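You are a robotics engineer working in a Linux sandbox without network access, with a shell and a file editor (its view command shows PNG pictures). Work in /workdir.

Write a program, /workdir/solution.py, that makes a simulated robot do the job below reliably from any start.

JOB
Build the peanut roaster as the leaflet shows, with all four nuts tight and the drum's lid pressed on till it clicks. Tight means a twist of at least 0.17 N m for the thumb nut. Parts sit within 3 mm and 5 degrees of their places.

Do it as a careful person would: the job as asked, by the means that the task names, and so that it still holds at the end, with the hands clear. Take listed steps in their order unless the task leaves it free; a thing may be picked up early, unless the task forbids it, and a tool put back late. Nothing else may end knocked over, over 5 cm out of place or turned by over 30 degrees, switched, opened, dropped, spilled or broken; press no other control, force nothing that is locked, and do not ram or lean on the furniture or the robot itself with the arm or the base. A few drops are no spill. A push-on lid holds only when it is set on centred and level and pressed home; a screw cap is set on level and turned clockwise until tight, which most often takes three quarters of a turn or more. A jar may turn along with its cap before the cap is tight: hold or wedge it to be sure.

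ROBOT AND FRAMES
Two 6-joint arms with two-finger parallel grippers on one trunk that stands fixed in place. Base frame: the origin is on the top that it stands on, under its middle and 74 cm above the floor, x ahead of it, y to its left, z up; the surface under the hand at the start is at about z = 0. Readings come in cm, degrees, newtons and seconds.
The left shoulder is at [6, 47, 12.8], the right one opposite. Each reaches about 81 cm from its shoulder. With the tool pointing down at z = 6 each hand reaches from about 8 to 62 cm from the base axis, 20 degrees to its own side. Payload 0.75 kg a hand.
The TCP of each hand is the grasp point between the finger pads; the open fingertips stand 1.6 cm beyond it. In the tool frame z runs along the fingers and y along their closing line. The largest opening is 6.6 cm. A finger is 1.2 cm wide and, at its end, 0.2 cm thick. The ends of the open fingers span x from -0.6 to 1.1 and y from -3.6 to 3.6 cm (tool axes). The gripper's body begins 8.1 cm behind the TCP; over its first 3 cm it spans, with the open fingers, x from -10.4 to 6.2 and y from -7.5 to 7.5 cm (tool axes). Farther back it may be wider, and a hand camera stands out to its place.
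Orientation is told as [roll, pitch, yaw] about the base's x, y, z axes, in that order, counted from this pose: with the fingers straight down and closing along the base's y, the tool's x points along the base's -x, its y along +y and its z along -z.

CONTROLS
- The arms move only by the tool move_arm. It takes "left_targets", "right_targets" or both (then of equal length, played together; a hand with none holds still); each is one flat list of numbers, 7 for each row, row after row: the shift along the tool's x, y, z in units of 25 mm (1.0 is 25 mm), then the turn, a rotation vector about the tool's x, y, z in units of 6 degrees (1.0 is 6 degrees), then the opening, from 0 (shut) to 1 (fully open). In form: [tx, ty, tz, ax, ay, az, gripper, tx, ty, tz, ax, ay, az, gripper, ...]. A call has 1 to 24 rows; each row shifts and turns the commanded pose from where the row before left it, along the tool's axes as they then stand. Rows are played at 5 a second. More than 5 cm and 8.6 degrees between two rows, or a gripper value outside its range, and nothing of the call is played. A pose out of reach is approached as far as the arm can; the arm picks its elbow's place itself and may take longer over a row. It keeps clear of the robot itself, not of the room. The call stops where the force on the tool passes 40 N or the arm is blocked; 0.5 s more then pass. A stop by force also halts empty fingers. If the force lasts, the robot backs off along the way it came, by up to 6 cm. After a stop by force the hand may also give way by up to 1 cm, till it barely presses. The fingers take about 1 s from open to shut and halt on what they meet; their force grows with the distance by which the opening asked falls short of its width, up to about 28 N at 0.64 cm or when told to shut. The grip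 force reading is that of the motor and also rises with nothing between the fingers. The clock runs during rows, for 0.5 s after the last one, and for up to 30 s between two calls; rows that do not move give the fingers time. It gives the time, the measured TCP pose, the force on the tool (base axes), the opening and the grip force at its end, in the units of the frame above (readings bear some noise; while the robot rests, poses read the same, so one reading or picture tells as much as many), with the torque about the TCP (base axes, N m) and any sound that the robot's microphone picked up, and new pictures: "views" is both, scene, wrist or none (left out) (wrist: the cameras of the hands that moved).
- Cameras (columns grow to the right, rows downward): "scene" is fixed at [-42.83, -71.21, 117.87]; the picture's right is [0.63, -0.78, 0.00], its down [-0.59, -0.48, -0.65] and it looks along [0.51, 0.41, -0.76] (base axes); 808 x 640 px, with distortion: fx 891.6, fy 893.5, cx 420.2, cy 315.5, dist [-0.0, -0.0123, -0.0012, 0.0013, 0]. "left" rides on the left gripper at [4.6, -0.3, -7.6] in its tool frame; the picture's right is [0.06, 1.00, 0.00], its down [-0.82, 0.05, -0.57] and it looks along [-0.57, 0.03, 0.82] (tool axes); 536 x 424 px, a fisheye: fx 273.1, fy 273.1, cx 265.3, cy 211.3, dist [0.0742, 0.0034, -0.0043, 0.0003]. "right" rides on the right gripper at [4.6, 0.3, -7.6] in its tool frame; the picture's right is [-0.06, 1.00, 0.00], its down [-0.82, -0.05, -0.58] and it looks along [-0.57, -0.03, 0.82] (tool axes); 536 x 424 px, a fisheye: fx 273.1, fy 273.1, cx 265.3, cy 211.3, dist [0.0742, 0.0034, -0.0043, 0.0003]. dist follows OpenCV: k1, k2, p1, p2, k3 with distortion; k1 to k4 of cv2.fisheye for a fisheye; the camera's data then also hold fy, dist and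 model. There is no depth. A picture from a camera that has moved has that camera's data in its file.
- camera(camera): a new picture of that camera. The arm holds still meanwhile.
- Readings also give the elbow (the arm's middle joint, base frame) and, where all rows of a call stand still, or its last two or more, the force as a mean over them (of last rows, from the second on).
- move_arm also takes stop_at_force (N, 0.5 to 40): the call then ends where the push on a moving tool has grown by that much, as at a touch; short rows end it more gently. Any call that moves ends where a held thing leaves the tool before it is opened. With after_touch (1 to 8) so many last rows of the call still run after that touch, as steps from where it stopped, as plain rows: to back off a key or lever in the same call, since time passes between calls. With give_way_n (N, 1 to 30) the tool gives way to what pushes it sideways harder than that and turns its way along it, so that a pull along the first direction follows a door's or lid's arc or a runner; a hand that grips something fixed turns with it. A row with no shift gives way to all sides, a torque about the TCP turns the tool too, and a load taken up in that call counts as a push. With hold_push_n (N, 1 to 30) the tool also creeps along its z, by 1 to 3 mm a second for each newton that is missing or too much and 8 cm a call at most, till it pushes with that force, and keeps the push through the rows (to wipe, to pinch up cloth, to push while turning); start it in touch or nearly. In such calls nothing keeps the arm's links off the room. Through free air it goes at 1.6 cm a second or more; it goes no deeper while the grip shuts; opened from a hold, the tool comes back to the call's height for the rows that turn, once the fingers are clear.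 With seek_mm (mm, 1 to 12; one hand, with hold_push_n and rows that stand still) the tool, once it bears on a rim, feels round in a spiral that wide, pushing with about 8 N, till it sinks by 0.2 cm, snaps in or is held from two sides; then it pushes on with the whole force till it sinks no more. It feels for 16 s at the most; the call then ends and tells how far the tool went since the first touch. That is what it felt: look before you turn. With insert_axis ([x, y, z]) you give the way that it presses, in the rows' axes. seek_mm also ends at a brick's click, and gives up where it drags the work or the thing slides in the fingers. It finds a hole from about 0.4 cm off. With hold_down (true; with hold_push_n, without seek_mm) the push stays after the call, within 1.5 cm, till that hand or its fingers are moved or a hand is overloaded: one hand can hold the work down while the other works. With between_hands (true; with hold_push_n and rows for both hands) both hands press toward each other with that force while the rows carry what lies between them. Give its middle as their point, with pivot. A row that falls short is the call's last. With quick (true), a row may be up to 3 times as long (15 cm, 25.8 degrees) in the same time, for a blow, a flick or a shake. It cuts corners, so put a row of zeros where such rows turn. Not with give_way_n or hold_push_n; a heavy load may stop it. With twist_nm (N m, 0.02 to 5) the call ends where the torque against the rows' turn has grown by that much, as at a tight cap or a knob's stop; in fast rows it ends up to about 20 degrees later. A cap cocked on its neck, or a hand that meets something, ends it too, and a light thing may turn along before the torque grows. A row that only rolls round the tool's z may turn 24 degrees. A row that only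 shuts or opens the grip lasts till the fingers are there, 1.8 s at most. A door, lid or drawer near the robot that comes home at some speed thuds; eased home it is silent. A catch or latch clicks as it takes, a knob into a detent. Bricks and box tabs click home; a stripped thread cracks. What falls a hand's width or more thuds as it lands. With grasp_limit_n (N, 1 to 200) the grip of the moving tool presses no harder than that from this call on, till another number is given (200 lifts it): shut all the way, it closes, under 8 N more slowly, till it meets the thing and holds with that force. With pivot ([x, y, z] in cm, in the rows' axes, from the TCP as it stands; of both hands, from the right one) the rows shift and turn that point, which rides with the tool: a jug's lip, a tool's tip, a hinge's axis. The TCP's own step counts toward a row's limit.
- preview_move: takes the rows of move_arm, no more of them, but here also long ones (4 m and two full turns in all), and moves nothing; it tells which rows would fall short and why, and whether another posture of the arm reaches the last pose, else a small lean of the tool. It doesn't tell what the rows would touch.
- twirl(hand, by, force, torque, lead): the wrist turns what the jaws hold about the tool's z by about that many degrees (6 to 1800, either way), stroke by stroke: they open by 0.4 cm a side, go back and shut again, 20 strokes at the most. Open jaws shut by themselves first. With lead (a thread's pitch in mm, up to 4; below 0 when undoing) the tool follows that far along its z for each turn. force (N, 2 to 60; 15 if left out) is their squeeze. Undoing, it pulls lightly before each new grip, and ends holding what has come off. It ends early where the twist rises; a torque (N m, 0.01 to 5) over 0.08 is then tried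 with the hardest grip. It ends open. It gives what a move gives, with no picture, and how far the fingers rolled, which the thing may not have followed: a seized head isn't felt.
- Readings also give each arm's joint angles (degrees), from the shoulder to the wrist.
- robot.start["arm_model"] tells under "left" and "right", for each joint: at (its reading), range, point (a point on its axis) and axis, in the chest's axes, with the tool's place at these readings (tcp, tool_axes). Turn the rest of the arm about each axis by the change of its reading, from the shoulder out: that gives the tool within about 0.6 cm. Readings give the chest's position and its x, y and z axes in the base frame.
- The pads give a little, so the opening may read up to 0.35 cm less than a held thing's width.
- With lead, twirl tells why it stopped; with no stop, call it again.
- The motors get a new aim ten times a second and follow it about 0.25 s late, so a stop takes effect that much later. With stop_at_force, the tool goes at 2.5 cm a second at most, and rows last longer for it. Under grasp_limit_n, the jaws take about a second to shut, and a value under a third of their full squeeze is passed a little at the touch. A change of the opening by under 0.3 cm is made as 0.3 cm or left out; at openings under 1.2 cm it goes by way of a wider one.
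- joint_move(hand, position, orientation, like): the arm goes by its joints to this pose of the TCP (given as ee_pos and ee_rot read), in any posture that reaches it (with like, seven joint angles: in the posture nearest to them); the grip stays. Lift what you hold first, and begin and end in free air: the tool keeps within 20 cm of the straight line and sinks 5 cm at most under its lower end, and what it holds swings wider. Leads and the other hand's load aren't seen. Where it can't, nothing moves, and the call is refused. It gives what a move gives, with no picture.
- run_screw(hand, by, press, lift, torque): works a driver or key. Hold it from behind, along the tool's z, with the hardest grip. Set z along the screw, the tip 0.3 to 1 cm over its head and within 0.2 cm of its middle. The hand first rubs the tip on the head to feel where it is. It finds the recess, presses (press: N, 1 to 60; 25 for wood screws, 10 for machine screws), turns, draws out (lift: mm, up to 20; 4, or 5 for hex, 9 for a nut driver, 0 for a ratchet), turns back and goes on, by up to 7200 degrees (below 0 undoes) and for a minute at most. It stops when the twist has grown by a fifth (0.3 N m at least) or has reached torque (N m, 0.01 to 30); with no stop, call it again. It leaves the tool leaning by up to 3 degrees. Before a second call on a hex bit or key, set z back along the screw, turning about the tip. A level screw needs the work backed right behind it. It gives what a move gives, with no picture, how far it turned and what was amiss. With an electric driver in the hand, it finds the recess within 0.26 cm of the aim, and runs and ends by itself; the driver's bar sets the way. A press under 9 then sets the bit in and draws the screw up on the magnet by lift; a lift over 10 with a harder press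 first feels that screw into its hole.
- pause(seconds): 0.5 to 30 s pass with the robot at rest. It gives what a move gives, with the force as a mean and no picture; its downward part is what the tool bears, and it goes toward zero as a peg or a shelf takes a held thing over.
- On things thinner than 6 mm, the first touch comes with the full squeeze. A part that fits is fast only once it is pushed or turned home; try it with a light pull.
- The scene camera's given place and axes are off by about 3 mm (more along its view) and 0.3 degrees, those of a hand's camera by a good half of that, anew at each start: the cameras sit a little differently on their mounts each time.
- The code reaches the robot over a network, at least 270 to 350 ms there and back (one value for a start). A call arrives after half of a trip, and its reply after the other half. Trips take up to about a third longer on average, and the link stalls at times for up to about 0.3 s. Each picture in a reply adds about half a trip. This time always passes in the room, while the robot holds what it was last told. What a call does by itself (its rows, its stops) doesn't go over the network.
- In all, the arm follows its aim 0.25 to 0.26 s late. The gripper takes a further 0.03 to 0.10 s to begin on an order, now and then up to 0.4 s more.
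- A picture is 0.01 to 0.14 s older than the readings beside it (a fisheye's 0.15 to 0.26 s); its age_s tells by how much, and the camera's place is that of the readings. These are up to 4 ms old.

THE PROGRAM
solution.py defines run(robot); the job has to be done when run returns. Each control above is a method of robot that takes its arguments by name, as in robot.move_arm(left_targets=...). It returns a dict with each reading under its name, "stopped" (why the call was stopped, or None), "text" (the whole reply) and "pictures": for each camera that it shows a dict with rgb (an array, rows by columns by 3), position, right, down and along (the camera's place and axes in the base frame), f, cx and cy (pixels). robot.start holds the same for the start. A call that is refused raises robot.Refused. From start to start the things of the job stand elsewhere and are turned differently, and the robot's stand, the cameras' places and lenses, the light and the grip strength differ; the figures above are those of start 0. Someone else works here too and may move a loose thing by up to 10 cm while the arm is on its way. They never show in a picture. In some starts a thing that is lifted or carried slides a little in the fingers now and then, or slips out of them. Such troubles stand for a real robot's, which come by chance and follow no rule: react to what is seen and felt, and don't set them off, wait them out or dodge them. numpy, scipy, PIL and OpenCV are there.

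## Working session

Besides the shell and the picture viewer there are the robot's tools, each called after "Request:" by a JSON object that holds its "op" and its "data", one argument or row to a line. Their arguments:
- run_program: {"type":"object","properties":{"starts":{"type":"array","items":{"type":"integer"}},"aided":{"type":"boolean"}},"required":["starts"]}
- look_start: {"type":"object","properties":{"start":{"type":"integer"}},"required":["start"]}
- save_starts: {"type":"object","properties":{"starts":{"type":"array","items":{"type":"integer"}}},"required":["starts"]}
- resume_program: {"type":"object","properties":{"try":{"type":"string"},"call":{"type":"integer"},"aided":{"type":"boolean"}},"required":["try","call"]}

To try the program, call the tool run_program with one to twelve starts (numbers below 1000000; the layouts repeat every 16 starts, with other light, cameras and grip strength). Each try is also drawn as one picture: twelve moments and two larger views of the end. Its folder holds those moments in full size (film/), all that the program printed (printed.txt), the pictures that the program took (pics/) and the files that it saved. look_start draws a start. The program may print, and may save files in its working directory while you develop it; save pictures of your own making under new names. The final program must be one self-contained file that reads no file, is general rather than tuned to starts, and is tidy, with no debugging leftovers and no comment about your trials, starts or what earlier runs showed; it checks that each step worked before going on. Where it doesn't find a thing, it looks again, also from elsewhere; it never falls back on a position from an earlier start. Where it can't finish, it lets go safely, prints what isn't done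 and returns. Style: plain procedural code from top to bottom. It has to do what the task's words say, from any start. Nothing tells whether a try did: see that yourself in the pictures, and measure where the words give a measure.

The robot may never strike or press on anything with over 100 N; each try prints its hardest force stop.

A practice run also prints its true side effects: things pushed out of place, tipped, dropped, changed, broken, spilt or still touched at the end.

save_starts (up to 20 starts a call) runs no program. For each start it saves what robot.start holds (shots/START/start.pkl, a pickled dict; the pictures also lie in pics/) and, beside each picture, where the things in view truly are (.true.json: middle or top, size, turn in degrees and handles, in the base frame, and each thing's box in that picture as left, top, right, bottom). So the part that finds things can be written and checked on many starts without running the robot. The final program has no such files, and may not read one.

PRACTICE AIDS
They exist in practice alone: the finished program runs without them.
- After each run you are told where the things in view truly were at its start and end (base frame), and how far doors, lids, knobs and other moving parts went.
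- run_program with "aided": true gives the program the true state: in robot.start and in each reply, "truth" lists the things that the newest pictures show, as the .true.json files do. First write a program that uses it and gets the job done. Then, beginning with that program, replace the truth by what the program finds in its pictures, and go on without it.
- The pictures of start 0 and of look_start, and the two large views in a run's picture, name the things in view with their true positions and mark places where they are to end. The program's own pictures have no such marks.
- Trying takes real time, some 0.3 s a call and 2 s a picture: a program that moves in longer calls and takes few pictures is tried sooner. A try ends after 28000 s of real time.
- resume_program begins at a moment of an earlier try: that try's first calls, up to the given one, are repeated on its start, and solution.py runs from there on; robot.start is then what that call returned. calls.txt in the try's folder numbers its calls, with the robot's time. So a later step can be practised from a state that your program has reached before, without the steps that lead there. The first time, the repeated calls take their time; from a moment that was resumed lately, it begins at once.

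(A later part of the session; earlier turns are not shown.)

```bash
cd /workdir; ls src dev; wc -l src/*.py; cat src/j_fit.py
```

```text
dev:
build.sh
cache.py
calls.py
design.py
det.py
e1.py
e2.py
e3.py
e4.py
e5.py
explib.py
final.py
hook.py
ins.py
k1.py
k2.py
k3.py
k4.py
k5.py
k6.py
load.py
logwrap.py
m_base.py
m_common.py
m_finger.py
m_parts.py
meas.py
mk.sh
mock.py
n.sh
off.py
plan.py
replay.py
res.py
state.py
sub.py
t.sh
tr.sh
tt.py
util.py
x1.py
x2.py
x3.py
x4.py
x5.py
x6.py
x7.py
x8.py
xlib.py

src:
a_geom.py
b_models.py
c_kin.py
d_see.py
e_move.py
f_survey.py
g_find.py
h_plan.py
i_act.py
j_fit.py
k_build.py
z_run.py
   238 src/a_geom.py
   110 src/b_models.py
    96 src/c_kin.py
   172 src/d_see.py
   184 src/e_move.py
    91 src/f_survey.py
   276 src/g_find.py
   453 src/h_plan.py
   591 src/i_act.py
   205 src/j_fit.py
   431 src/k_build.py
    14 src/z_run.py
  2861 total


# ---------------------------------------------------------------- feeling parts into their seats
# The big joints stick by several millimetres. So the shoulder alone bears down while the wrist alone searches.

BEAR = 0.45
HALF_SPANS = {"bar": 4.25, "long": 8.35, "short": 5.35, "bridge": POST_Y}


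def offset(hand, target):
    """How the held part lies from the target, by the arm's readings."""
    carried_along()
    return miss_from(target, ARMS[hand]["held"]["part"]["pose"])


def tool_for(hand, frame):
    return frame @ inv(ARMS[hand]["held"]["grip"])


def joint_effects(hand, target, grip):
    """How a degree of each joint shifts and turns what is held in this grip, in the target's axes."""
    q = read_joints(hand)
    steps = [miss_from(target, true_tool(ARMS[hand]["errors"], hand, q + nudge) @ grip) for nudge in np.vstack([np.zeros(6), 0.1 * np.eye(6)])]
    return 10 * (np.array(steps[1:]) - steps[0]).T


def take_up_slack(hand):
    """Note how far each joint's aim has to lead for it to turn one way or the other."""
    arm, q = ARMS[hand], read_joints(hand)
    arm["usual lead"] = np.array([0.1 * way - droop(hand, q, way * np.ones(6)) for way in (-1, 1)])
    arm["lead"] = arm["usual lead"].copy()
    arm["lead"][1, 1] = np.clip(arm["aim"][1] - q[1], arm["lead"][1, 1], arm["lead"][1, 1] + 0.3)


def slide(hand, target, spot, height):
    """Bear down toward this height over the target, and slide the part to the spot: along, across and turned."""
    arm, q, now = ARMS[hand], read_joints(hand), offset(hand, target)
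    effects, turn = joint_effects(hand, target, arm["held"]["grip"]), np.zeros(6)
    if spot is not None:
        turn[3:] = np.clip(np.linalg.solve(effects[[0, 1, 5], 3:], spot - now[[0, 1, 5]]), -3, 3)
    way = np.sign(turn) * (np.abs(turn) > 0.04)
    sides = (way > 0).astype(int), np.arange(6)
    aim = np.where(way != 0, q + turn + arm["lead"][sides], arm["aim"])
    aim[1] = q[1] + arm["lead"][1, 1] + (height - now[2] - effects[2] @ turn) / effects[2, 1]
    drive({hand: [aim]}, 0.13 if spot is not None else 0.2)
    check_grip(hand)
    after = read_joints(hand)
    lead = arm["aim"] - after + 0.15 * way * ((after - q) * way < 0.04)
    usual = arm["usual lead"][sides]
    arm["lead"][sides] = np.where(way != 0, np.clip(lead, usual - 1.2, usual + 1.2), arm["lead"][sides])
    note("  slide", spot, height, "->", offset(hand, target), "F", ROBOT["reply"][hand + "_ft_force"], "aim-q", arm["aim"] - after, "dq", after - q, tru(hand))
    return offset(hand, target)[2]


def touch_down(hand, target, entry):
    """Lower the part till it bears on the rim of its seat or sinks in; gives its height."""
    take_up_slack(hand)
    height = slide(hand, target, None, entry - BEAR)
    for _ in range(4):
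        if height < entry + 0.12 or height > entry + 0.8 and ROBOT["reply"][hand + "_ft_force"][2] > 18:
            break
        ARMS[hand]["lead"][1, 1] += 0.15
        before, height = height, slide(hand, target, None, entry - BEAR)
        if before - 0.04 < height < entry + 0.4:
            ARMS[hand]["lead"][1, 1] -= 0.15
            break
    return height


def has_sunk(hand, target, top):
    """Whether the part has sunk from this height on the rim; a short part has to show it by going on."""
    kind, height = ARMS[hand]["held"]["part"]["kind"], offset(hand, target)[2]
    enough = max(ENTRY[kind] - 0.38, 0.14)
    return height < enough or height < top - 0.17 and (kind in HALF_SPANS or slide(hand, target, None, height - 0.65) < enough)


def search(hand, target, top):
    """Sweep the part to and fro on the rim, which it meets at the height top; tells whether it sank."""
    side, harder = 1 if offset(hand, target)[1] > 0 else -1, 0.06 if ARMS[hand]["held"]["part"]["kind"] in PANELS else 0.1
    for number, along in enumerate((0, 0.1, -0.1, 0.03, 0.2, -0.2)):
        for across in (0.25 * side, -0.25 * side):
            slide(hand, target, np.array([along, across, 0]), top - BEAR - harder * number)
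            if norm(offset(hand, target)[:2]) > 1.0:
                return False
            if has_sunk(hand, target, top):
                return True
        side = -side
    return False


def work_onto_stud(hand, seat, watched):
    """Nudge a nut that bears on its stud till the tip is in its hole, looking each time; gives the target, or None."""
    for number in range(8):
        target = observe(hand, seat, watched)
        miss = offset(hand, target)
        if norm(miss[:2]) < 0.2 and miss[2] < ENTRY["nut"] - 0.2:
            return target
        if norm(miss[:2]) > 0.5:
            break
        spot = np.r_[-0.05 * unit(miss[:2]), miss[5]] if norm(miss[:2]) > 0.08 or number % 2 else None
        slide(hand, target, spot, ENTRY["nut"] - BEAR - 0.07 * number)
    return None


def end_heights(hand, target):
    part = ARMS[hand]["held"]["part"]
    half = HALF_SPANS.get(part["kind"], 0)
    return apply(inv(target) @ part["pose"], [[half, 0, 0], [-half, 0, 0]])[:, 2]


def swing_in(hand, target, ends, number):
    """With one end in its seat, push toward it and swing the other over its own; sweep a part that lies level."""
    low = np.sign(ends[1] - ends[0]) * (abs(ends[1] - ends[0]) > 0.25)
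    half, height = HALF_SPANS[ARMS[hand]["held"]["part"]["kind"]], offset(hand, target)[2]
    along, bear = (0.17 * low, 0.3) if low else ((0, 0.12, -0.12)[number % 3], 0.55)
    for across in np.array([1, -1, 1]) * (0.13 if low else 0.18):
        slide(hand, target, np.array([along, across, -low * np.degrees(across / half)]), height - bear - 0.12 * number)


def ease_tilt(hand, target, ends):
    """Raise the end of a panel that has sunk so deep that the other cannot enter."""
    kind, low = ARMS[hand]["held"]["part"]["kind"], np.sign(ends[1] - ends[0])
    frame = target @ shift(0.1 * low, 0, ENTRY[kind] - 0.25) @ spin(y=low * np.degrees(0.35 / HALF_SPANS[kind]))
    move(hand, [joints_to(hand, tool_for(hand, frame))], 0.3)
    check_grip(hand)
    take_up_slack(hand)
    note("  eased", offset(hand, target), tru(hand))


def work_ends_in(hand, seat, watched):
    """Work a long part that has begun to sink till both its ends are in, looking each time; gives the target, or None."""
    kind = ARMS[hand]["held"]["part"]["kind"]
    for number in range(7):
        target = observe(hand, seat, watched)
        depths, astray = ENTRY[kind] - end_heights(hand, target), np.abs(offset(hand, target)[:2]).max()
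        note("ENDS", ENTRY[kind] - depths)
        if depths.min() > (0.45 if kind in PANELS else 0.2) and astray < 0.4:
            return target
        if astray > (0.45 if depths.max() > 0.6 else 0.9) or number == 6:
            break
        if depths.max() - depths.min() > 1.05 and depths.min() < 0.25 and kind in PANELS:
            ease_tilt(hand, target, -depths)
        swing_in(hand, target, -depths, number)
    return None


def push_home(hand, target):
    """Take a part that has entered down to its seat; tells whether it got there."""
    height = offset(hand, target)[2]
    if ARMS[hand]["held"]["part"]["kind"] in PANELS:
        move(hand, [joints_to(hand, tool_for(hand, shift(z=height - 0.3) @ target))], 0.3)
    for _ in range(7):
        goal = max(height - 1.6, -0.4)
        move(hand, line(hand, tool_now(hand), tool_for(hand, shift(z=goal) @ target)), 0.5)
        check_grip(hand)
        before, height = height, offset(hand, target)[2]
        note("  home", offset(hand, target), ROBOT["reply"][hand + "_ft_force"], tru(hand))
        if height < 0.15 or height > before - 0.15:
            break
    return height < (0.45 if ARMS[hand]["held"]["part"]["kind"] == "nut" else 0.25)


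def approach(hand, plan, seat):
    """Bring the held part over its seat, with the other hand watching; gives its target and whether it is watched."""
    part, target = ARMS[hand]["held"]["part"], plan["target"]
    kind = part["kind"]
    clear = ENTRY[kind] + (3.0 if kind in PANELS else 1.4)
    hover = joints_to(hand, tool_for(hand, shift(z=clear) @ target))
    above = lifted(hand, hover, 2.5)
    make_way(hand, [hover, above])
    ways = [hover, above, lifted(hand, hover, 7), joints_to(hand, tool_for(hand, target))]
    watched = post_watcher(hand, part, shift(z=ENTRY[kind] + HOVER) @ target, ways)
    post, grip = read_joints(other_hand(hand)), ARMS[hand]["held"]["grip"]
    travel(hand, above)
    if not watched or np.abs(read_joints(other_hand(hand)) - post).max() > 3:
        watched = post_watcher(hand, part, shift(z=ENTRY[kind] + HOVER) @ target, ways)
    for attempt in range(3):
        move(hand, [lifted(hand, hover, 1.5), hover], 1.0)
        check_grip(hand)
        learn_lag(hand, 0.6)
        note("q", read_joints(hand))
        target = observe(hand, seat, watched, attempt == 0)
        check_slide(hand, grip)
        hover = joints_to(hand, tool_for(hand, shift(z=clear) @ target))
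        miss = offset(hand, target)
        if norm(miss[:2]) < 0.6 and norm(miss[3:]) < 3:
            break
    return target, watched


def feel_in(hand, seat, target, watched):
    """Work the held part from above its seat into it; gives the target, or None where it did not go in."""
    kind = ARMS[hand]["held"]["part"]["kind"]
    entry, start = ENTRY[kind], target @ shift(y=0.5) if kind in PANELS else target
    over = [tool_for(hand, shift(z=entry + rise) @ start) for rise in (2.8 if kind in PANELS else 1.4, 0.55)]
    move(hand, [joints_to(hand, shift(z=1.2) @ over[0]), joints_to(hand, over[0])] + line(hand, *over), 0.6)
    note("  near", offset(hand, target), ARMS[hand]["aim"] - read_joints(hand))
    top = touch_down(hand, target, entry)
    if top > entry + 0.4:
        return None
    if kind == "nut":
        return work_onto_stud(hand, seat, watched)
    if not has_sunk(hand, target, entry - 0.05) and not search(hand, target, top):
        return None
    return work_ends_in(hand, seat, watched) if kind in HALF_SPANS else target
```

```bash
cd /workdir; cat src/k_build.py src/z_run.py
```

```text
# ---------------------------------------------------------------- the nuts

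NUT_UP, NUT_DOWN, PITCH = 7.6, 6.98, 0.1
NUT_OPEN, NUT_LIGHT = 3.3, 2.0
TIGHT = 0.3
ROLL = np.array([0, 0, 0, 0, 0, 1.0])


def work_wrist(hand, steps):
    """Send the hand through pairs of a change of its joint aims and an opening; raises Trouble at a stop."""
    arm, rows = ARMS[hand], []
    for change, opening in steps:
        rows += [*np.round(pose_step(inv(tool_at(hand, arm["aim"])) @ tool_at(hand, arm["aim"] + change)) / ROW_UNITS, 7), opening / OPEN]
        arm.update(aim=arm["aim"] + change, opening=opening)
    if call("move_arm", views="none", **{hand + "_targets": [float(number) for number in rows]})["stopped"]:
        lose_aim(hand)
        raise Trouble("the %s hand was stopped at a nut" % hand)


def twist_now(hand):
    """The torque against a clockwise turn, in N m."""
    return ROBOT["reply"][hand + "_ft_torque"][2]


def turning_grasp(nut):
    """The hand and the tool pose that can best turn the nut, with the fingers closing across the bridge."""
    over = pose(nut["pose"][:3, 3] + 2.2 * UP) @ spin(z=heading(base()["pose"][:3, 0]))
    choices = [(hand, over @ spin(z=yaw) @ pose(turn=DOWN) @ shift(x=-0.2)) for hand in HANDS for yaw in (90, -90)]

    def effort(choice):
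        tools = np.array([choice[1] @ spin(z=side * 45) for side in (-1, 1)])
        return strain(choice[0], tools).sum()

    return min(choices, key=effort)


def centre_on(hand, nut, height):
    """Look at the nut between the open fingers, and lean the wrist till the pads face its middle."""
    for _ in range(4):
        nut["pose"] = shift(z=height - nut["pose"][2, 3]) @ nut["pose"]
        if not look_at_part(hand, nut, [0.3, 0.3, 0.02, 1, 1, 1], 0.5):
            raise Trouble("the nut is not between the fingers")
        tool, turn = tool_now(hand), np.zeros(6)
        target = pose(nut["pose"][:3, 3] + 2.0 * UP - 0.25 * tool[:3, 0], tool[:3, :3])
        miss = miss_from(target, tool)[:3]
        state(hand, nut, "c")
        if norm(miss) > 1.2 or angle_between(tool[:3, 2], -UP) > 6:
            raise Trouble("the hand has strayed from the nut")
        miss[2] *= abs(miss[2]) > 0.15
        if norm(miss) < 0.13:
            return
        turn[[1, 3, 4]] = np.linalg.solve(joint_effects(hand, target, np.eye(4))[:3, [1, 3, 4]], -0.8 * miss)
        work_wrist(hand, [(turn / 2, NUT_OPEN)] * 2)


def light_stroke(hand):
    """Turn the nut a quarter with a light grip; gives the wrist's roll and the twist at the end."""
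    work_wrist(hand, [(-22.5 * ROLL, NUT_OPEN)] * 2 + [(0, NUT_LIGHT)] + [(22.5 * ROLL, NUT_LIGHT)] * 4)
    return 45, twist_now(hand)


def firm_stroke(hand):
    """Turn the nut in small steps with the hardest grip, no farther than till it is tight; gives the wrist's roll and the highest twist."""
    work_wrist(hand, [(-20 * ROLL, NUT_OPEN)] * 2 + [(0, 0)])
    if width_now(hand) < 1.8:
        raise Trouble("the fingers missed the nut")
    roll, twists = -40, [0]
    while roll < (30 if twists[-1] < 0.15 else 44) and twists[-1] < TIGHT:
        step = 15 if twists[-1] < 0.1 else 7 if twists[-1] < 0.2 else 4
        work_wrist(hand, [(step * ROLL, 0)])
        roll, twists = roll + step, twists + [twist_now(hand)]
    note("  firm", roll, np.array(twists), width_now(hand), ROBOT["heard"])
    return roll, max(twists)


def screw_down(hand, nut, height):
    """Run the nut down from this height and draw it tight; tells whether two firm strokes in a row have found it so."""
    roll, twist, tight = 0, 0, 0
    for stroke in range(48):
        firm = height < NUT_DOWN + 0.9 * PITCH or twist > 0.15
        work_wrist(hand, [(0, NUT_OPEN)] * 2 + [(-roll / 3 * ROLL, NUT_OPEN)] * 3)
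        if firm or stroke % 3 == 0:
            centre_on(hand, nut, height)
        roll, twist = firm_stroke(hand) if firm else light_stroke(hand)
        height, tight = max(height - PITCH / 4, NUT_DOWN), tight + 1 if firm and twist > 0.25 else 0
        if tight == 2:
            return True
    return False


def state(hand, nut, tag):
    r = ROBOT["reply"]
    note(tag, apply(inv(tool_now(hand)), nut["pose"][:3, 3])[:2], tool_now(hand)[2, 3] - 1.5, "lead", (ARMS[hand]["aim"] - read_joints(hand))[5], "Tz", r[hand + "_ft_torque"][2], "w", width_now(hand), r[hand + "_finger_force"],
         [(t["foot_top_z"][0], t["yaw"]) for t in r.get("truth") or [] if "nut" in t["name"] and norm(t["centre"] - nut["pose"][:3, 3]) < 3], [(t["centre"][:2], t["yaw"]) for t in r.get("truth") or [] if "base" in t["name"]], [l for l in r["text"].split("\n") if "heard" in l])


def measure_nut(nut, views):
    """Find how high the nut sits on its stud."""
    nut.pop("seat", None)
    register(views, [(SHAPES["nut"], nut["pose"])])
    starts = [base()["pose"] @ shift(*nut["meant"][:2, 3], height) for height in (NUT_DOWN, 7.3, NUT_UP)]
    fit = max((refit(views, nut, (0.08, 0.08, 0.3, 1, 1, 1), start) for start in starts), key=lambda fit: fit["score"])
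    note("NUT HEIGHT", fit["pose"][2, 3], fit["score"])
    if fit["score"] < 0.25:
        mark_lost(nut)
        raise Trouble("the nut is not on its stud")
    nut.update(pose=fit["pose"], seat=inv(base()["pose"]) @ fit["pose"], height=np.clip(fit["pose"][2, 3] - 0.1, NUT_DOWN, NUT_UP))


def tighten(nut):
    """Screw a nut that sits on its stud tight, and see that it has gone down."""
    hand, tool = turning_grasp(nut)
    make_way(hand, [joints_to(hand, tool)])
    ARMS[hand]["opening"] = NUT_OPEN
    travel(hand, joints_to(hand, shift(z=4.5) @ tool))
    try:
        if not reach_for(hand, nut, {"frame": inv(nut["pose"]) @ tool}, 3 * UP):
            raise Trouble("the fingers did not get round the nut")
        tight = screw_down(hand, nut, nut.pop("height", NUT_UP))
    finally:
        set_fingers(hand, NUT_OPEN)
        rise(hand, 6)
        measure_nut(nut, both_views())
    if nut["seat"][2, 3] > NUT_UP - 0.15:
        mark_lost(nut)
        nut.update(doubts=2, height=NUT_UP)
        raise Trouble("the nut has not taken the thread")
    if not tight or nut["seat"][2, 3] > NUT_DOWN + 0.36:
        raise Trouble("the nut is not yet tight")


# ---------------------------------------------------------------- the lid

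LID_SEAT = shift(z=5.15)


def has_snapped():
    return "snap" in ROBOT["heard"] or "click" in ROBOT["heard"]


def press_lid(hand, target):
    """Press the lid on, harder and harder, while keeping it over the axle; tells whether it snapped in."""
    drift = np.zeros(2)
    for depth in np.arange(0.5, 4.6, 0.4):
        pressed = move(hand, [joints_to(hand, tool_for(hand, target @ shift(*-drift, -depth)))], 0.4)
        note("  press", depth, offset(hand, target), ROBOT["reply"][hand + "_ft_force"], ROBOT["heard"], drum_truth())
        if has_snapped() or not pressed or norm(ROBOT["reply"][hand + "_ft_force"]) > 35:
            break
        drift = np.clip(drift + 0.8 * offset(hand, target)[:2], -1, 1)
    move(hand, [joints_to(hand, tool_for(hand, shift(z=-0.2) @ target))], 0.8)
    if has_snapped():
        roll_upright(hand, 30)
    return has_snapped()


def drum_truth():
    return [t["tilt"] for t in ROBOT["reply"].get("truth") or [] if "drum" in t["name"]]


def the_drum():
    return next(thing for thing in WORLD["things"] if thing["kind"] == "drum")


def drum_upright():
    """The pose of the drum in its bearings, with the neck straight up."""
    along = unit(the_drum()["pose"][:3, 0])
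    across = unit(np.cross(UP, along))
    return pose(the_drum()["pose"][:3, 3], np.c_[along, across, np.cross(along, across)])


def drum_roll(point):
    """How far the drum is rolled where its lid is at this point."""
    _, across, up = apply(inv(drum_upright()), point)
    return np.degrees(np.arctan2(-across, up))


def fit_drum(views, shape, lid=None):
    """Find how the drum is rolled in its bearings; gives the roll."""
    drum = the_drum()
    starts = [drum["pose"] @ spin(x=roll) for roll in sorted(range(-42, 43, 6), key=abs)]
    blockers = blockers_near(known_but(drum, lid), drum["pose"][:3, 3], 12)
    drum["pose"] = best_fit(views, shape, starts, (0.2, 0.2, 0.1, 6, 0.5, 0.5), blockers)["pose"]
    return drum_roll(apply(drum["pose"], 5 * UP))


def right_drum(drum):
    """Roll the bare drum upright in its bearings, by its neck."""
    roll = drum_roll(apply(drum["pose"], 5 * UP))
    for _ in range(4):
        note("DRUM", roll, drum_truth())
        plan = plan_for(drum, targets_for("drum", drum_upright()))
        if abs(roll) < 3 or plan["cost"] == np.inf:
            break
        axle = drum_upright()
        if take(drum, plan):
            hand, start = plan["hand"], drum_roll(apply(drum["pose"], 5 * UP))
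            rolls = np.linspace(0, drum_roll(apply(plan["target"], 5 * UP)) - start, 8)
            move(hand, list(joints_to(hand, np.array([shift(z=-0.15) @ axle @ spin(x=roll) @ inv(axle) @ tool_now(hand) for roll in rolls]))), 1.0)
            let_go(plan)
        check_seated(drum, drum["meant"])
        roll = drum_roll(apply(drum["pose"], 5 * UP))
    if abs(roll) > 10:
        raise Trouble("the drum does not stand upright")


def roll_upright(hand, swing):
    """Roll the drum upright by the lid's knob, so that its axle lies against one side of the bearings.

    With its lid the drum is top-heavy, and would else roll through the bearings' play.
    """
    lid, axle = ARMS[hand]["held"]["part"], drum_upright()
    carried_along()
    tool = spin(x=-drum_roll(lid["pose"][:3, 3])) @ inv(axle) @ tool_now(hand)

    def joints_at(rolls):
        return joints_to(hand, np.array([shift(z=-0.15) @ axle @ spin(x=roll) @ tool for roll in rolls]))

    side = min((-1, 1), key=lambda side: strain(hand, axle @ spin(x=-side * swing) @ tool))
    move(hand, list(joints_at(side * np.r_[np.linspace(0, -swing, 6), np.linspace(-swing, -2, 6)])), 1.0)
    for roll in np.arange(-1, 10, 1.0):
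        carried_along()
        note("  roll", side, side * drum_roll(lid["pose"][:3, 3]), drum_truth(), ROBOT["reply"][hand + "_ft_force"])
        if side * drum_roll(lid["pose"][:3, 3]) > 1.5:
            break
        move(hand, list(joints_at([side * roll])), 1.0)


def measure_lid(lid):
    """Find how the drum is rolled and see that the lid is on its neck; gives the roll."""
    views, drum = both_views(), the_drum()
    lid.pop("seat", None)
    register(views, [(SHAPES["lid"], lid["pose"])])
    fit_drum(views, joined([(SHAPES["drum"], np.eye(4)), (SHAPES["lid"], LID_SEAT)]), lid)
    drum["seat"] = inv(base()["pose"]) @ drum["pose"]
    fit = refit(views, lid, (0.3, 0.3, 0.3, 3, 3, 3), drum["pose"] @ LID_SEAT)
    miss = pose_step(inv(drum["pose"] @ LID_SEAT) @ fit["pose"])
    note("LID", fit["score"], miss, drum_roll(fit["pose"][:3, 3]), drum_roll(apply(drum["pose"], 5 * UP)), drum_truth())
    if fit["score"] < 0.3 or norm(miss[:3]) > 0.4:
        mark_lost(lid)
        raise Trouble("the lid is not on the drum")
    lid.update(pose=fit["pose"], seat=inv(base()["pose"]) @ fit["pose"])
    return drum_roll(lid["pose"][:3, 3])


def settle_drum(lid):
    """See that the drum stays upright with its lid on, and else set it so."""
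    for swing in (30, 36, 42, None):
        call("pause", seconds=3)
        if abs(measure_lid(lid)) < 4:
            return
        if swing:
            plan = plan_for(lid, [nearest_target("lid", drum_upright() @ LID_SEAT, lid["pose"])], False)
            if plan["cost"] < np.inf and take(lid, plan):
                roll_upright(plan["hand"], swing)
                let_go(plan)
    print("The drum does not stay upright.")


# ---------------------------------------------------------------- the job


def sits_right(part, seat, views):
    """Whether the views show the part in its seat; if so it counts as mounted from now on."""
    kind = part["kind"]
    register(views, [(SHAPES[kind], part["pose"])])
    part["pose"] = target = nearest_target(kind, seat_now(kind, seat, views), part["pose"])
    if kind == "drum":
        target = target @ spin(x=-drum_roll(apply(target, 5 * UP))) @ spin(x=fit_drum(views, SHAPES["drum"]))
    fit = refit(views, part, (0.3, 0.3, 0.3, 3, 3, 3))
    miss = pose_step(inv(target) @ fit["pose"])
    note("RESULT", kind, fit["score"], round(fit["length"]), miss)
    if fit["score"] < 0.3 or norm(miss[:3]) > (0.5 if kind in ("drum", "nut") else 0.25) or norm(miss[3:]) > (10 if kind == "nut" else 5):
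        return False
    on_base = inv(base()["pose"]) @ fit["pose"]
    part.update(pose=fit["pose"], seat=on_base, meant=seat if kind == "drum" else nearest_target(kind, seat, on_base))
    return True


def check_seated(part, seat):
    """Look at a part that has been let go, in doubt from other sides too, and raise Trouble unless it sits in its seat."""
    part.pop("seat", None)
    if not sits_right(part, seat, both_views()) and not sits_right(part, seat, close_views(part)):
        mark_lost(part)
        raise Trouble("the %s does not sit right" % part["kind"])


def is_home(hand, seat, watched):
    """Whether the cameras show the held part in its seat."""
    miss = offset(hand, observe(hand, seat, watched))
    return norm(miss[:2]) < 0.4 and miss[2] < min(0.45, ENTRY[ARMS[hand]["held"]["part"]["kind"]])


def insert(part, plan, seat):
    """Set a held part into its seat and let go."""
    hand, kind = plan["hand"], part["kind"]
    aimed, watched = approach(hand, plan, seat)
    ROBOT["heard"], home = "", False
    try:
        target = feel_in(hand, seat, aimed, watched)
        if target is not None:
            home = press_lid(hand, target) if kind == "lid" else push_home(hand, target) and (kind in PANELS or is_home(hand, seat, watched))
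    finally:
        if not home and ARMS[hand]["held"]:
            rise(hand, max(ENTRY[kind] + 3 - offset(hand, aimed)[2], 2))
        elif not home:
            rise(hand, LIFT + 1)
    if not home:
        raise Trouble("the %s did not go in" % kind)
    let_go(plan)
    if kind != "lid":
        part["pose"] = target
        check_seated(part, seat)


def lies_in_seat(part, seat):
    """Whether a loose part near its seat is to be taken as sitting in it; the lid has to have been heard to snap in."""
    kind = part["kind"]
    frame = the_drum()["pose"] @ LID_SEAT if kind == "lid" else base()["pose"] @ seat
    miss = pose_step(inv(nearest_target(kind, frame, part["pose"])) @ part["pose"])
    screwed = kind == "nut" and -0.9 < miss[2] < -0.2
    miss[2] *= not screwed
    part["doubts"] = part.get("doubts", 0) + 1
    return norm(miss[:3]) < 0.4 and norm(miss[3:]) < 10 and (has_snapped() if kind == "lid" else screwed or part["doubts"] % 3 > 0)


def next_in_turn(kind, seat):
    """The loose parts to choose from: one that lies at the seat, else those on the roaster, else all of the kind."""
    find_lost(kind)
    places = [(part, apply(inv(base()["pose"]), middle_of(part))) for part in loose_parts(kind)]
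    at_seat = [part for part, place in places if norm(place - apply(seat, SHAPES[kind]["middle"])) < 2.5]
    on_roaster = [part for part, place in places if np.all(np.abs(place[:2]) < [10.5, 7.5])]
    return at_seat or on_roaster or loose_parts(kind)


def next_leg(kind, seat):
    """Take a part of this kind one leg of its way to the seat; gives the part once it sits there."""
    targets = targets_for(kind, base()["pose"] @ seat)
    part = next((arm["held"]["part"] for arm in ARMS.values() if arm["held"]), None)
    if part is None:
        parts = next_in_turn(kind, seat)
        if lies_in_seat(parts[0], seat):
            parts[0]["meant"], views = seat, close_views(parts[0])
            if kind == "nut":
                measure_nut(parts[0], views)
            elif kind != "lid":
                check_seated(parts[0], seat)
            return parts[0]
        part, plan = easiest(parts, targets)
        if part is None:
            note("DRAG", kind)
            return drag(parts[0])
        note("PICK", kind, plan["hand"], part["pose"][:3, 3], plan["cost"], "final" if plan.get("final") else "handover" if "meeting" in plan else "stopover", "w", plan["grasp"]["width"])
        pick(part, plan)
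    held = ARMS[holder_of(part)]["held"]
    plan = plan_for(part, targets) if part["kind"] == kind and held["failures"] < 7 else {"cost": np.inf}
    if plan["cost"] == np.inf:
        set_aside(holder_of(part))
    elif "meeting" in plan:
        hand_over(part, plan)
    elif plan["final"]:
        insert(part, plan, seat)
        return part
    else:
        put_down(part, plan)
    return None


def mount(kind, seat):
    """Bring a part of this kind to the seat and make it fast, trying again after each mishap."""
    part, finish = None, {"nut": tighten, "drum": right_drum, "lid": settle_drum}.get(kind, lambda part: None)
    unseen = 0
    for _ in range(30):
        try:
            part = part if part and "seat" in part else next_leg(kind, seat)
            if part:
                return finish(part)
        except (Trouble, ValueError) as trouble:
            note("TROUBLE", trouble)
            dump()
            for arm in ARMS.values():
                if arm["held"]:
                    arm["held"]["failures"] += 0.4 if "has slid" in str(trouble) else 1
            unseen += "to be seen" in str(trouble)
            if unseen > 1:
                raise
    raise Trouble("no %s could be fitted" % kind)


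def plan_clearing(part):
    """A way to set a small part down in the open where the growing roaster would hinder the hand that takes it, else None."""
    kinds, seats = zip(*seats_in_order())
    turn = kinds.index(part["kind"])
    picks, cost, known = picks_of(part, part["pose"]), pick_cost(part, part["pose"]), WORLD["things"]
    WORLD["things"] = known + [{"kind": kind, "pose": base()["pose"] @ seat} for kind, seat in zip(kinds[:turn], seats)]
    plan = {"cost": np.inf}
    if pick_cost(part, part["pose"]) > cost + 1.5:
        plan = plan_stopover(part, picks, targets_for(part["kind"], base()["pose"] @ seats[turn]))
    WORLD["things"] = known
    return plan if plan["cost"] < np.inf else None


def clear_round_base():
    """Move the small parts that lie too near the base, while it is still bare."""
    for part in known_but():
        for _ in range(2 if part["kind"] in ("nut", "bearing", "lid") else 0):
            try:
                find_lost(part["kind"])
                plan = plan_clearing(part) if not part.get("lost") and norm(middle_of(part) - base()["pose"][:3, 3]) < 24 else None
                if plan:
                    note("CLEAR", part["kind"], plan["hand"], part["pose"][:3, 3], plan["cost"], plan["target"][:3, 3])
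                    pick(part, plan)
                    put_down(part, plan)
                break
            except Trouble as trouble:
                note("TROUBLE", trouble)
                clear_hands()


def clear_hands():
    """Put down what is still held and take both arms out of the way."""
    for hand in HANDS:
        for _ in range(3):
            try:
                if ARMS[hand]["held"]:
                    set_aside(hand)
                travel(hand, PARK * SIGNS[hand])
                break
            except Trouble as trouble:
                print("While clearing the %s hand: %s." % (hand, trouble))


def run(robot):
    connect(robot)
    steps = seats_in_order()
    try:
        survey()
        clear_round_base()
        while steps:
            mount(*steps[0])
            steps.pop(0)
    except Trouble as trouble:
        print("Stopped because %s. Not done: %s." % (trouble, ", ".join(kind for kind, _ in steps)))
    clear_hands()
```

```bash
cd /workdir; cat src/e_move.py src/c_kin.py
```

```text
# ---------------------------------------------------------------- moving and looking

OPEN = 6.6
ROW_UNITS = np.array([2.5, 2.5, 2.5, 6.0, 6.0, 6.0])
JOINT_AXES = (2, 1, 1, 2, 1, 2)
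LINK_WEIGHTS = ((1, 0.8, 20.0), (3, 0.7, 18.0), (5, 0.9, 9.0))
JOINT_GIVE = np.array([0.0, 0.014, 0.011, 0.07, 0.07, 0.0])
JOINT_DRAG = np.array([0.07, 0.3, 0.3, 0.15, 0.2, 0.2])
SIGNS = {"left": np.array([-1, 1, 1, -1, 1, -1]), "right": np.ones(6)}

ROBOT = {"heard": ""}
ARMS = {}
WORLD = {"things": [], "edge": 57.0, "wall": 59.5, "bumps": 0}


class Trouble(Exception):
    """A step did not work."""


def connect(robot):
    ROBOT.update(link=robot, reply=robot.start)
    for hand in HANDS:
        tool, lens = read_tool(robot.start, hand), robot.start["pictures"][hand]
        mount = inv(tool) @ camera_pose(lens)
        ARMS[hand] = {"aim": joints_for(hand, tool), "opening": OPEN, "errors": arm_errors(hand, np.zeros(18)),
                      "held": None, "told mount": mount, "mount": mount, "way": np.zeros(6), "lag": np.zeros(6), "astray": False,
                      "optics": make_view(lens)}


def call(name, **arguments):
    try:
        ROBOT["reply"] = getattr(ROBOT["link"], name)(**arguments)
    except ROBOT["link"].Refused as refusal:
        for hand in HANDS:
            if hand + "_targets" in arguments:
                lose_aim(hand)
        raise Trouble("the robot refused: %s" % refusal) from refusal
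    ROBOT["heard"] += "".join(line for line in ROBOT["reply"]["text"].split("\n") if line.startswith("heard"))
    return ROBOT["reply"]


def read_joints(hand):
    return joints_for(hand, read_tool(ROBOT["reply"], hand))


def tool_now(hand):
    return true_tool(ARMS[hand]["errors"], hand, read_joints(hand))


def width_now(hand):
    return ROBOT["reply"][hand + "_grip_width"]


def joints_to(hand, tools):
    return readings_for(ARMS[hand]["errors"], hand, tools)


def aim_view(view):
    """Give the view the camera's pose and the parts of the robot in sight, as they follow from its joint readings."""
    view.update(robot=[], covered={})
    for hand, (q, width) in view["postures"].items():
        tool = true_tool(ARMS[hand]["errors"], hand, q)
        view["robot"] += finger_frames(tool, width)
        if hand == view["hand"]:
            view.update(tool=tool, camera=tool @ ARMS[hand]["mount"])
        elif view["hand"] is None or norm(tool[:3, 3] - tool_at(view["hand"], view["postures"][view["hand"]][0])[:3, 3]) < 40:
            view["robot"] += [(PALM, tool)] + [link[:2] for link in link_bodies(hand, q) if view["hand"] is None]
    return view


def view_from(hand, picture):
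    postures = {each: (read_joints(each), width_now(each)) for each in HANDS}
    if hand:
        postures[hand] = joints_for(hand, camera_pose(picture) @ inv(ARMS[hand]["told mount"])), width_now(hand)
    camera = None if hand else WORLD.get("scene", camera_pose(picture))
    return aim_view(dict(make_view(picture), hand=hand, postures=postures, camera=camera))


def look(hand):
    """A new view from the hand's camera, or with None from the scene camera."""
    return view_from(hand, ROBOT["link"].camera(camera=hand or "scene")["pictures"][hand or "scene"])


def droop(hand, q, way):
    """How far the joints come to rest from their aim, under their load and after turning this way."""
    frames = joint_frames(hand, q)
    load = np.zeros(6)
    for link, weight, reach in LINK_WEIGHTS:
        centre = frames[link][:3, 3] + reach * frames[link][:3, 2]
        for joint in range(link + 1):
            arm, axis = centre - frames[joint][:3, 3], frames[joint][:3, JOINT_AXES[joint]]
            load[joint] += weight * (arm[0] * axis[1] - arm[1] * axis[0])
    sag = JOINT_GIVE * load
    return sag - (JOINT_DRAG + 0.4 * np.abs(sag)) * way


def short_rows(hand, start, corners, stride=4.6, turn=8.3):
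    """Joint poses through the corners that lie no more than a row apart."""
    rows = []
    for corner in corners:
        count = 1
        while True:
            steps = [start + (corner - start) * i / count for i in range(count + 1)]
            tools = [tool_at(hand, q) for q in steps]
            moves = np.array([pose_step(inv(a) @ b) for a, b in zip(tools, tools[1:])])
            excess = max(norm(moves[:, :3], axis=1).max() / stride, norm(moves[:, 3:], axis=1).max() / turn)
            if excess <= 1:
                break
            count = max(count + 1, int(count * excess))
        rows += steps[1:]
        start = corner
    return rows


def drive(paths, stride=4.6, **options):
    """Send each hand in paths through its joint aims; tells whether they all ran without a stop."""
    paths = {hand: short_rows(hand, ARMS[hand]["aim"], corners, stride, min(8.3, 4 * stride)) for hand, corners in paths.items()}
    count = max(map(len, paths.values()))
    for first in range(0, count, 24):
        targets = {}
        for hand, path in paths.items():
            arm, rows = ARMS[hand], []
            for q in (path + path[-1:] * count)[first:min(first + 24, count)]:
                rows += [*(pose_step(inv(tool_at(hand, arm["aim"])) @ tool_at(hand, q)) / ROW_UNITS), arm["opening"] / OPEN]
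                arm["aim"] = q
            targets[hand + "_targets"] = [float(number) for number in rows]
        reply = call("move_arm", views="none", **targets, **options)
        if reply["stopped"] or "out of reach" in reply["text"]:
            for hand in paths:
                lose_aim(hand)
            return False
    return True


def lose_aim(hand):
    """Note that the robot has changed the arm's aim by itself."""
    ARMS[hand].update(aim=read_joints(hand), astray=True, lag=np.zeros(6))


def regain_aim(hand):
    """Set the arm's aim anew, to where it stands in free air."""
    arm, q = ARMS[hand], read_joints(hand)
    aim = q - droop(hand, q, np.zeros(6))
    tool = tool_at(hand, aim)
    try:
        call("joint_move", hand=hand, position=tool[:3, 3].tolist(), like=ROBOT["reply"][hand + "_joint angles"],
             orientation=Rotation.from_matrix(tool[:3, :3] @ DOWN).as_euler("xyz", degrees=True).tolist())
    except Trouble:
        arm["aim"] = aim
        return
    arm.update(aim=aim, astray=False)


def move(hand, corners, stride=4.6, learnt=True, **options):
    """Take the arm through these joint readings, allowing for its droop and, if learnt, for how it lagged at its last rest."""
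    arm, last, aims = ARMS[hand], read_joints(hand), []
    for q in corners:
        arm["way"] = np.where(np.abs(q - last) > 0.1, np.sign(q - last), arm["way"])
        aims.append(q - droop(hand, q, arm["way"]) - learnt * arm["lag"])
        last = q
    return drive({hand: aims}, stride, **options)


def learn_lag(hand, share=1.0):
    """Note how far the arm, at rest in free air, stands from where its droop would have it."""
    arm, q = ARMS[hand], read_joints(hand)
    arm["lag"] = arm["lag"] + share * (q - arm["aim"] - droop(hand, q, arm["way"]) - arm["lag"])


def line(hand, start, end, step=1.5):
    """Joint readings that take the tool straight from one pose to another."""
    change = pose_step(inv(start) @ end)
    count = int(max(norm(change[:3]) / step, norm(change[3:]) / 8)) + 1
    corners = joints_to(hand, np.array([start @ step_pose(change * (i + 1) / count) for i in range(count)]))
    if not np.all((corners > JOINT_LOW - 8) & (corners < JOINT_HIGH + 3)) or wall_room(hand, corners).min() < -0.5:
        raise Trouble("out of the %s arm's reach" % hand)
    return list(corners)


def set_fingers(hand, opening):
    ARMS[hand]["opening"] = float(np.clip(opening, 0, OPEN))
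    return drive({hand: [ARMS[hand]["aim"]]})


# ---------------------------------------------------------------- the arms
# Joint angles are: waist, shoulder, elbow, forearm roll, wrist pitch, wrist roll, with the signs of the right arm.

HANDS = ("left", "right")
SHOULDERS = {"left": np.array([6.0, 47.0, 12.8]), "right": np.array([6.0, -47.0, 12.8])}
UPPER_ARM, FOREARM, HAND, ELBOW_SET = 30.585, 30.0, 19.97, 11.23
JOINT_LOW = np.array([-170.0, -70.0, 26.0, -170.0, 12.0, -170.0])
JOINT_HIGH = np.array([170.0, 67.0, 160.0, 170.0, 122.0, 170.0])
DOWN = np.diag([-1.0, 1.0, -1.0])


def joint_frames(hand, q):
    """The frame after each joint, and last that of the tool."""
    frames = [pose(SHOULDERS[hand]) @ spin(z=q[0])]
    for link in (spin(y=q[1] + ELBOW_SET), shift(z=UPPER_ARM) @ spin(y=q[2] - ELBOW_SET), spin(z=q[3]),
                 shift(z=FOREARM) @ spin(y=q[4]), spin(z=q[5]), shift(z=HAND)):
        frames.append(frames[-1] @ link)
    return frames


def tool_at(hand, q):
    return joint_frames(hand, q)[-1]


def joints_for(hand, tools):
    """The joint angles for one tool pose or many; the elbow reads straight where a pose is out of reach."""
    wrist = tools[..., :3, 3] - HAND * tools[..., :3, 2] - SHOULDERS[hand]
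    x, y, z = wrist[..., 0], wrist[..., 1], wrist[..., 2]
    waist = np.arctan2(y, x)
    bend = np.arccos(np.clip((x * x + y * y + z * z - UPPER_ARM ** 2 - FOREARM ** 2) / (2 * UPPER_ARM * FOREARM), -1, 1))
    lean = np.arctan2(np.hypot(x, y), z) - np.arctan2(FOREARM * np.sin(bend), UPPER_ARM + FOREARM * np.cos(bend))
    forearm = Rotation.from_euler("ZY", np.stack([waist, lean + bend], axis=-1)).as_matrix()
    rest = np.swapaxes(forearm, -1, -2) @ tools[..., :3, :3]
    angles = [waist, lean, bend, np.arctan2(rest[..., 1, 2], rest[..., 0, 2]),
              np.arccos(np.clip(rest[..., 2, 2], -1, 1)), np.arctan2(rest[..., 2, 1], -rest[..., 2, 0])]
    return np.degrees(np.stack(angles, axis=-1)) + [0, -ELBOW_SET, ELBOW_SET, 0, 0, 0]


def wall_room(hand, q):
    """How far the upper arm stays from the wall on the left."""
    waist, lean = np.radians(q[..., 0:1]), np.radians(q[..., 1:2] + ELBOW_SET)
    x, y, z = UPPER_LINK["corners"].T
    leftward = (x * np.cos(lean) + z * np.sin(lean)) * np.sin(waist) + y * np.cos(waist)
    return WORLD["wall"] - SHOULDERS[hand][1] - leftward.max(axis=-1)


def body_room(hand, tools):
    """About how far the hand, at these poses, stays outside the space that the robot keeps free round the arm's foot."""
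    balls = np.array([[0, 3.3, -2.1, 9.9], [0, 3.1, -9.3, 12.2], [-11.9, 4.1, -10.6, 5.6]])
    balls = np.vstack([balls, balls * [1, -1, 1, 1]])
    places = balls[:, :3] @ np.swapaxes(tools[..., :3, :3], -1, -2) + tools[..., None, :3, 3] - SHOULDERS[hand] * [1, 1, 0]
    return (norm(np.maximum(np.abs(places) - [3.3, 2.5, 5.5], 0), axis=-1) - balls[:, 3]).min(axis=-1)


def within_reach(hand, q):
    return np.all((q > JOINT_LOW) & (q < JOINT_HIGH), axis=-1) & (wall_room(hand, q) > 0.3)


def read_tool(reply, hand):
    return pose(reply[hand + "_ee_pos"], Rotation.from_euler("xyz", reply[hand + "_ee_rot"], degrees=True).as_matrix() @ DOWN)


def camera_pose(picture):
    u, _, vt = np.linalg.svd(np.c_[picture["right"], picture["down"], picture["along"]])
    return pose(picture["position"], u @ vt)


def arm_errors(hand, numbers):
    """An arm's errors from 18 numbers: those of its six readings, of its footing and of its gripper's seat."""
    return {"numbers": numbers, "readings": numbers[:6], "gripper": step_pose(numbers[12:]),
            "footing": shift(*SHOULDERS[hand]) @ step_pose(numbers[6:12]) @ shift(*-SHOULDERS[hand])}


def true_tool(errors, hand, q):
    """Where the tool truly is at the joint readings q."""
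    return errors["footing"] @ tool_at(hand, q + errors["readings"]) @ errors["gripper"]


def readings_for(errors, hand, tools):
    """The joint readings at which the tool truly has these poses."""
    return joints_for(hand, inv(errors["footing"]) @ tools @ inv(errors["gripper"])) - errors["readings"]


def finger_frames(tool, opening):
    return [(FINGERS[side], tool @ shift(y=side * opening / 2)) for side in (-1, 1)]


def hand_bodies(tool, opening):
    return [body(*finger) for finger in finger_frames(tool, opening)] + [body(PALM, tool)]


def link_bodies(hand, q):
    frames = joint_frames(hand, q)
    return [body(UPPER_LINK, frames[1]), body(FORE_LINK, frames[3])]
```

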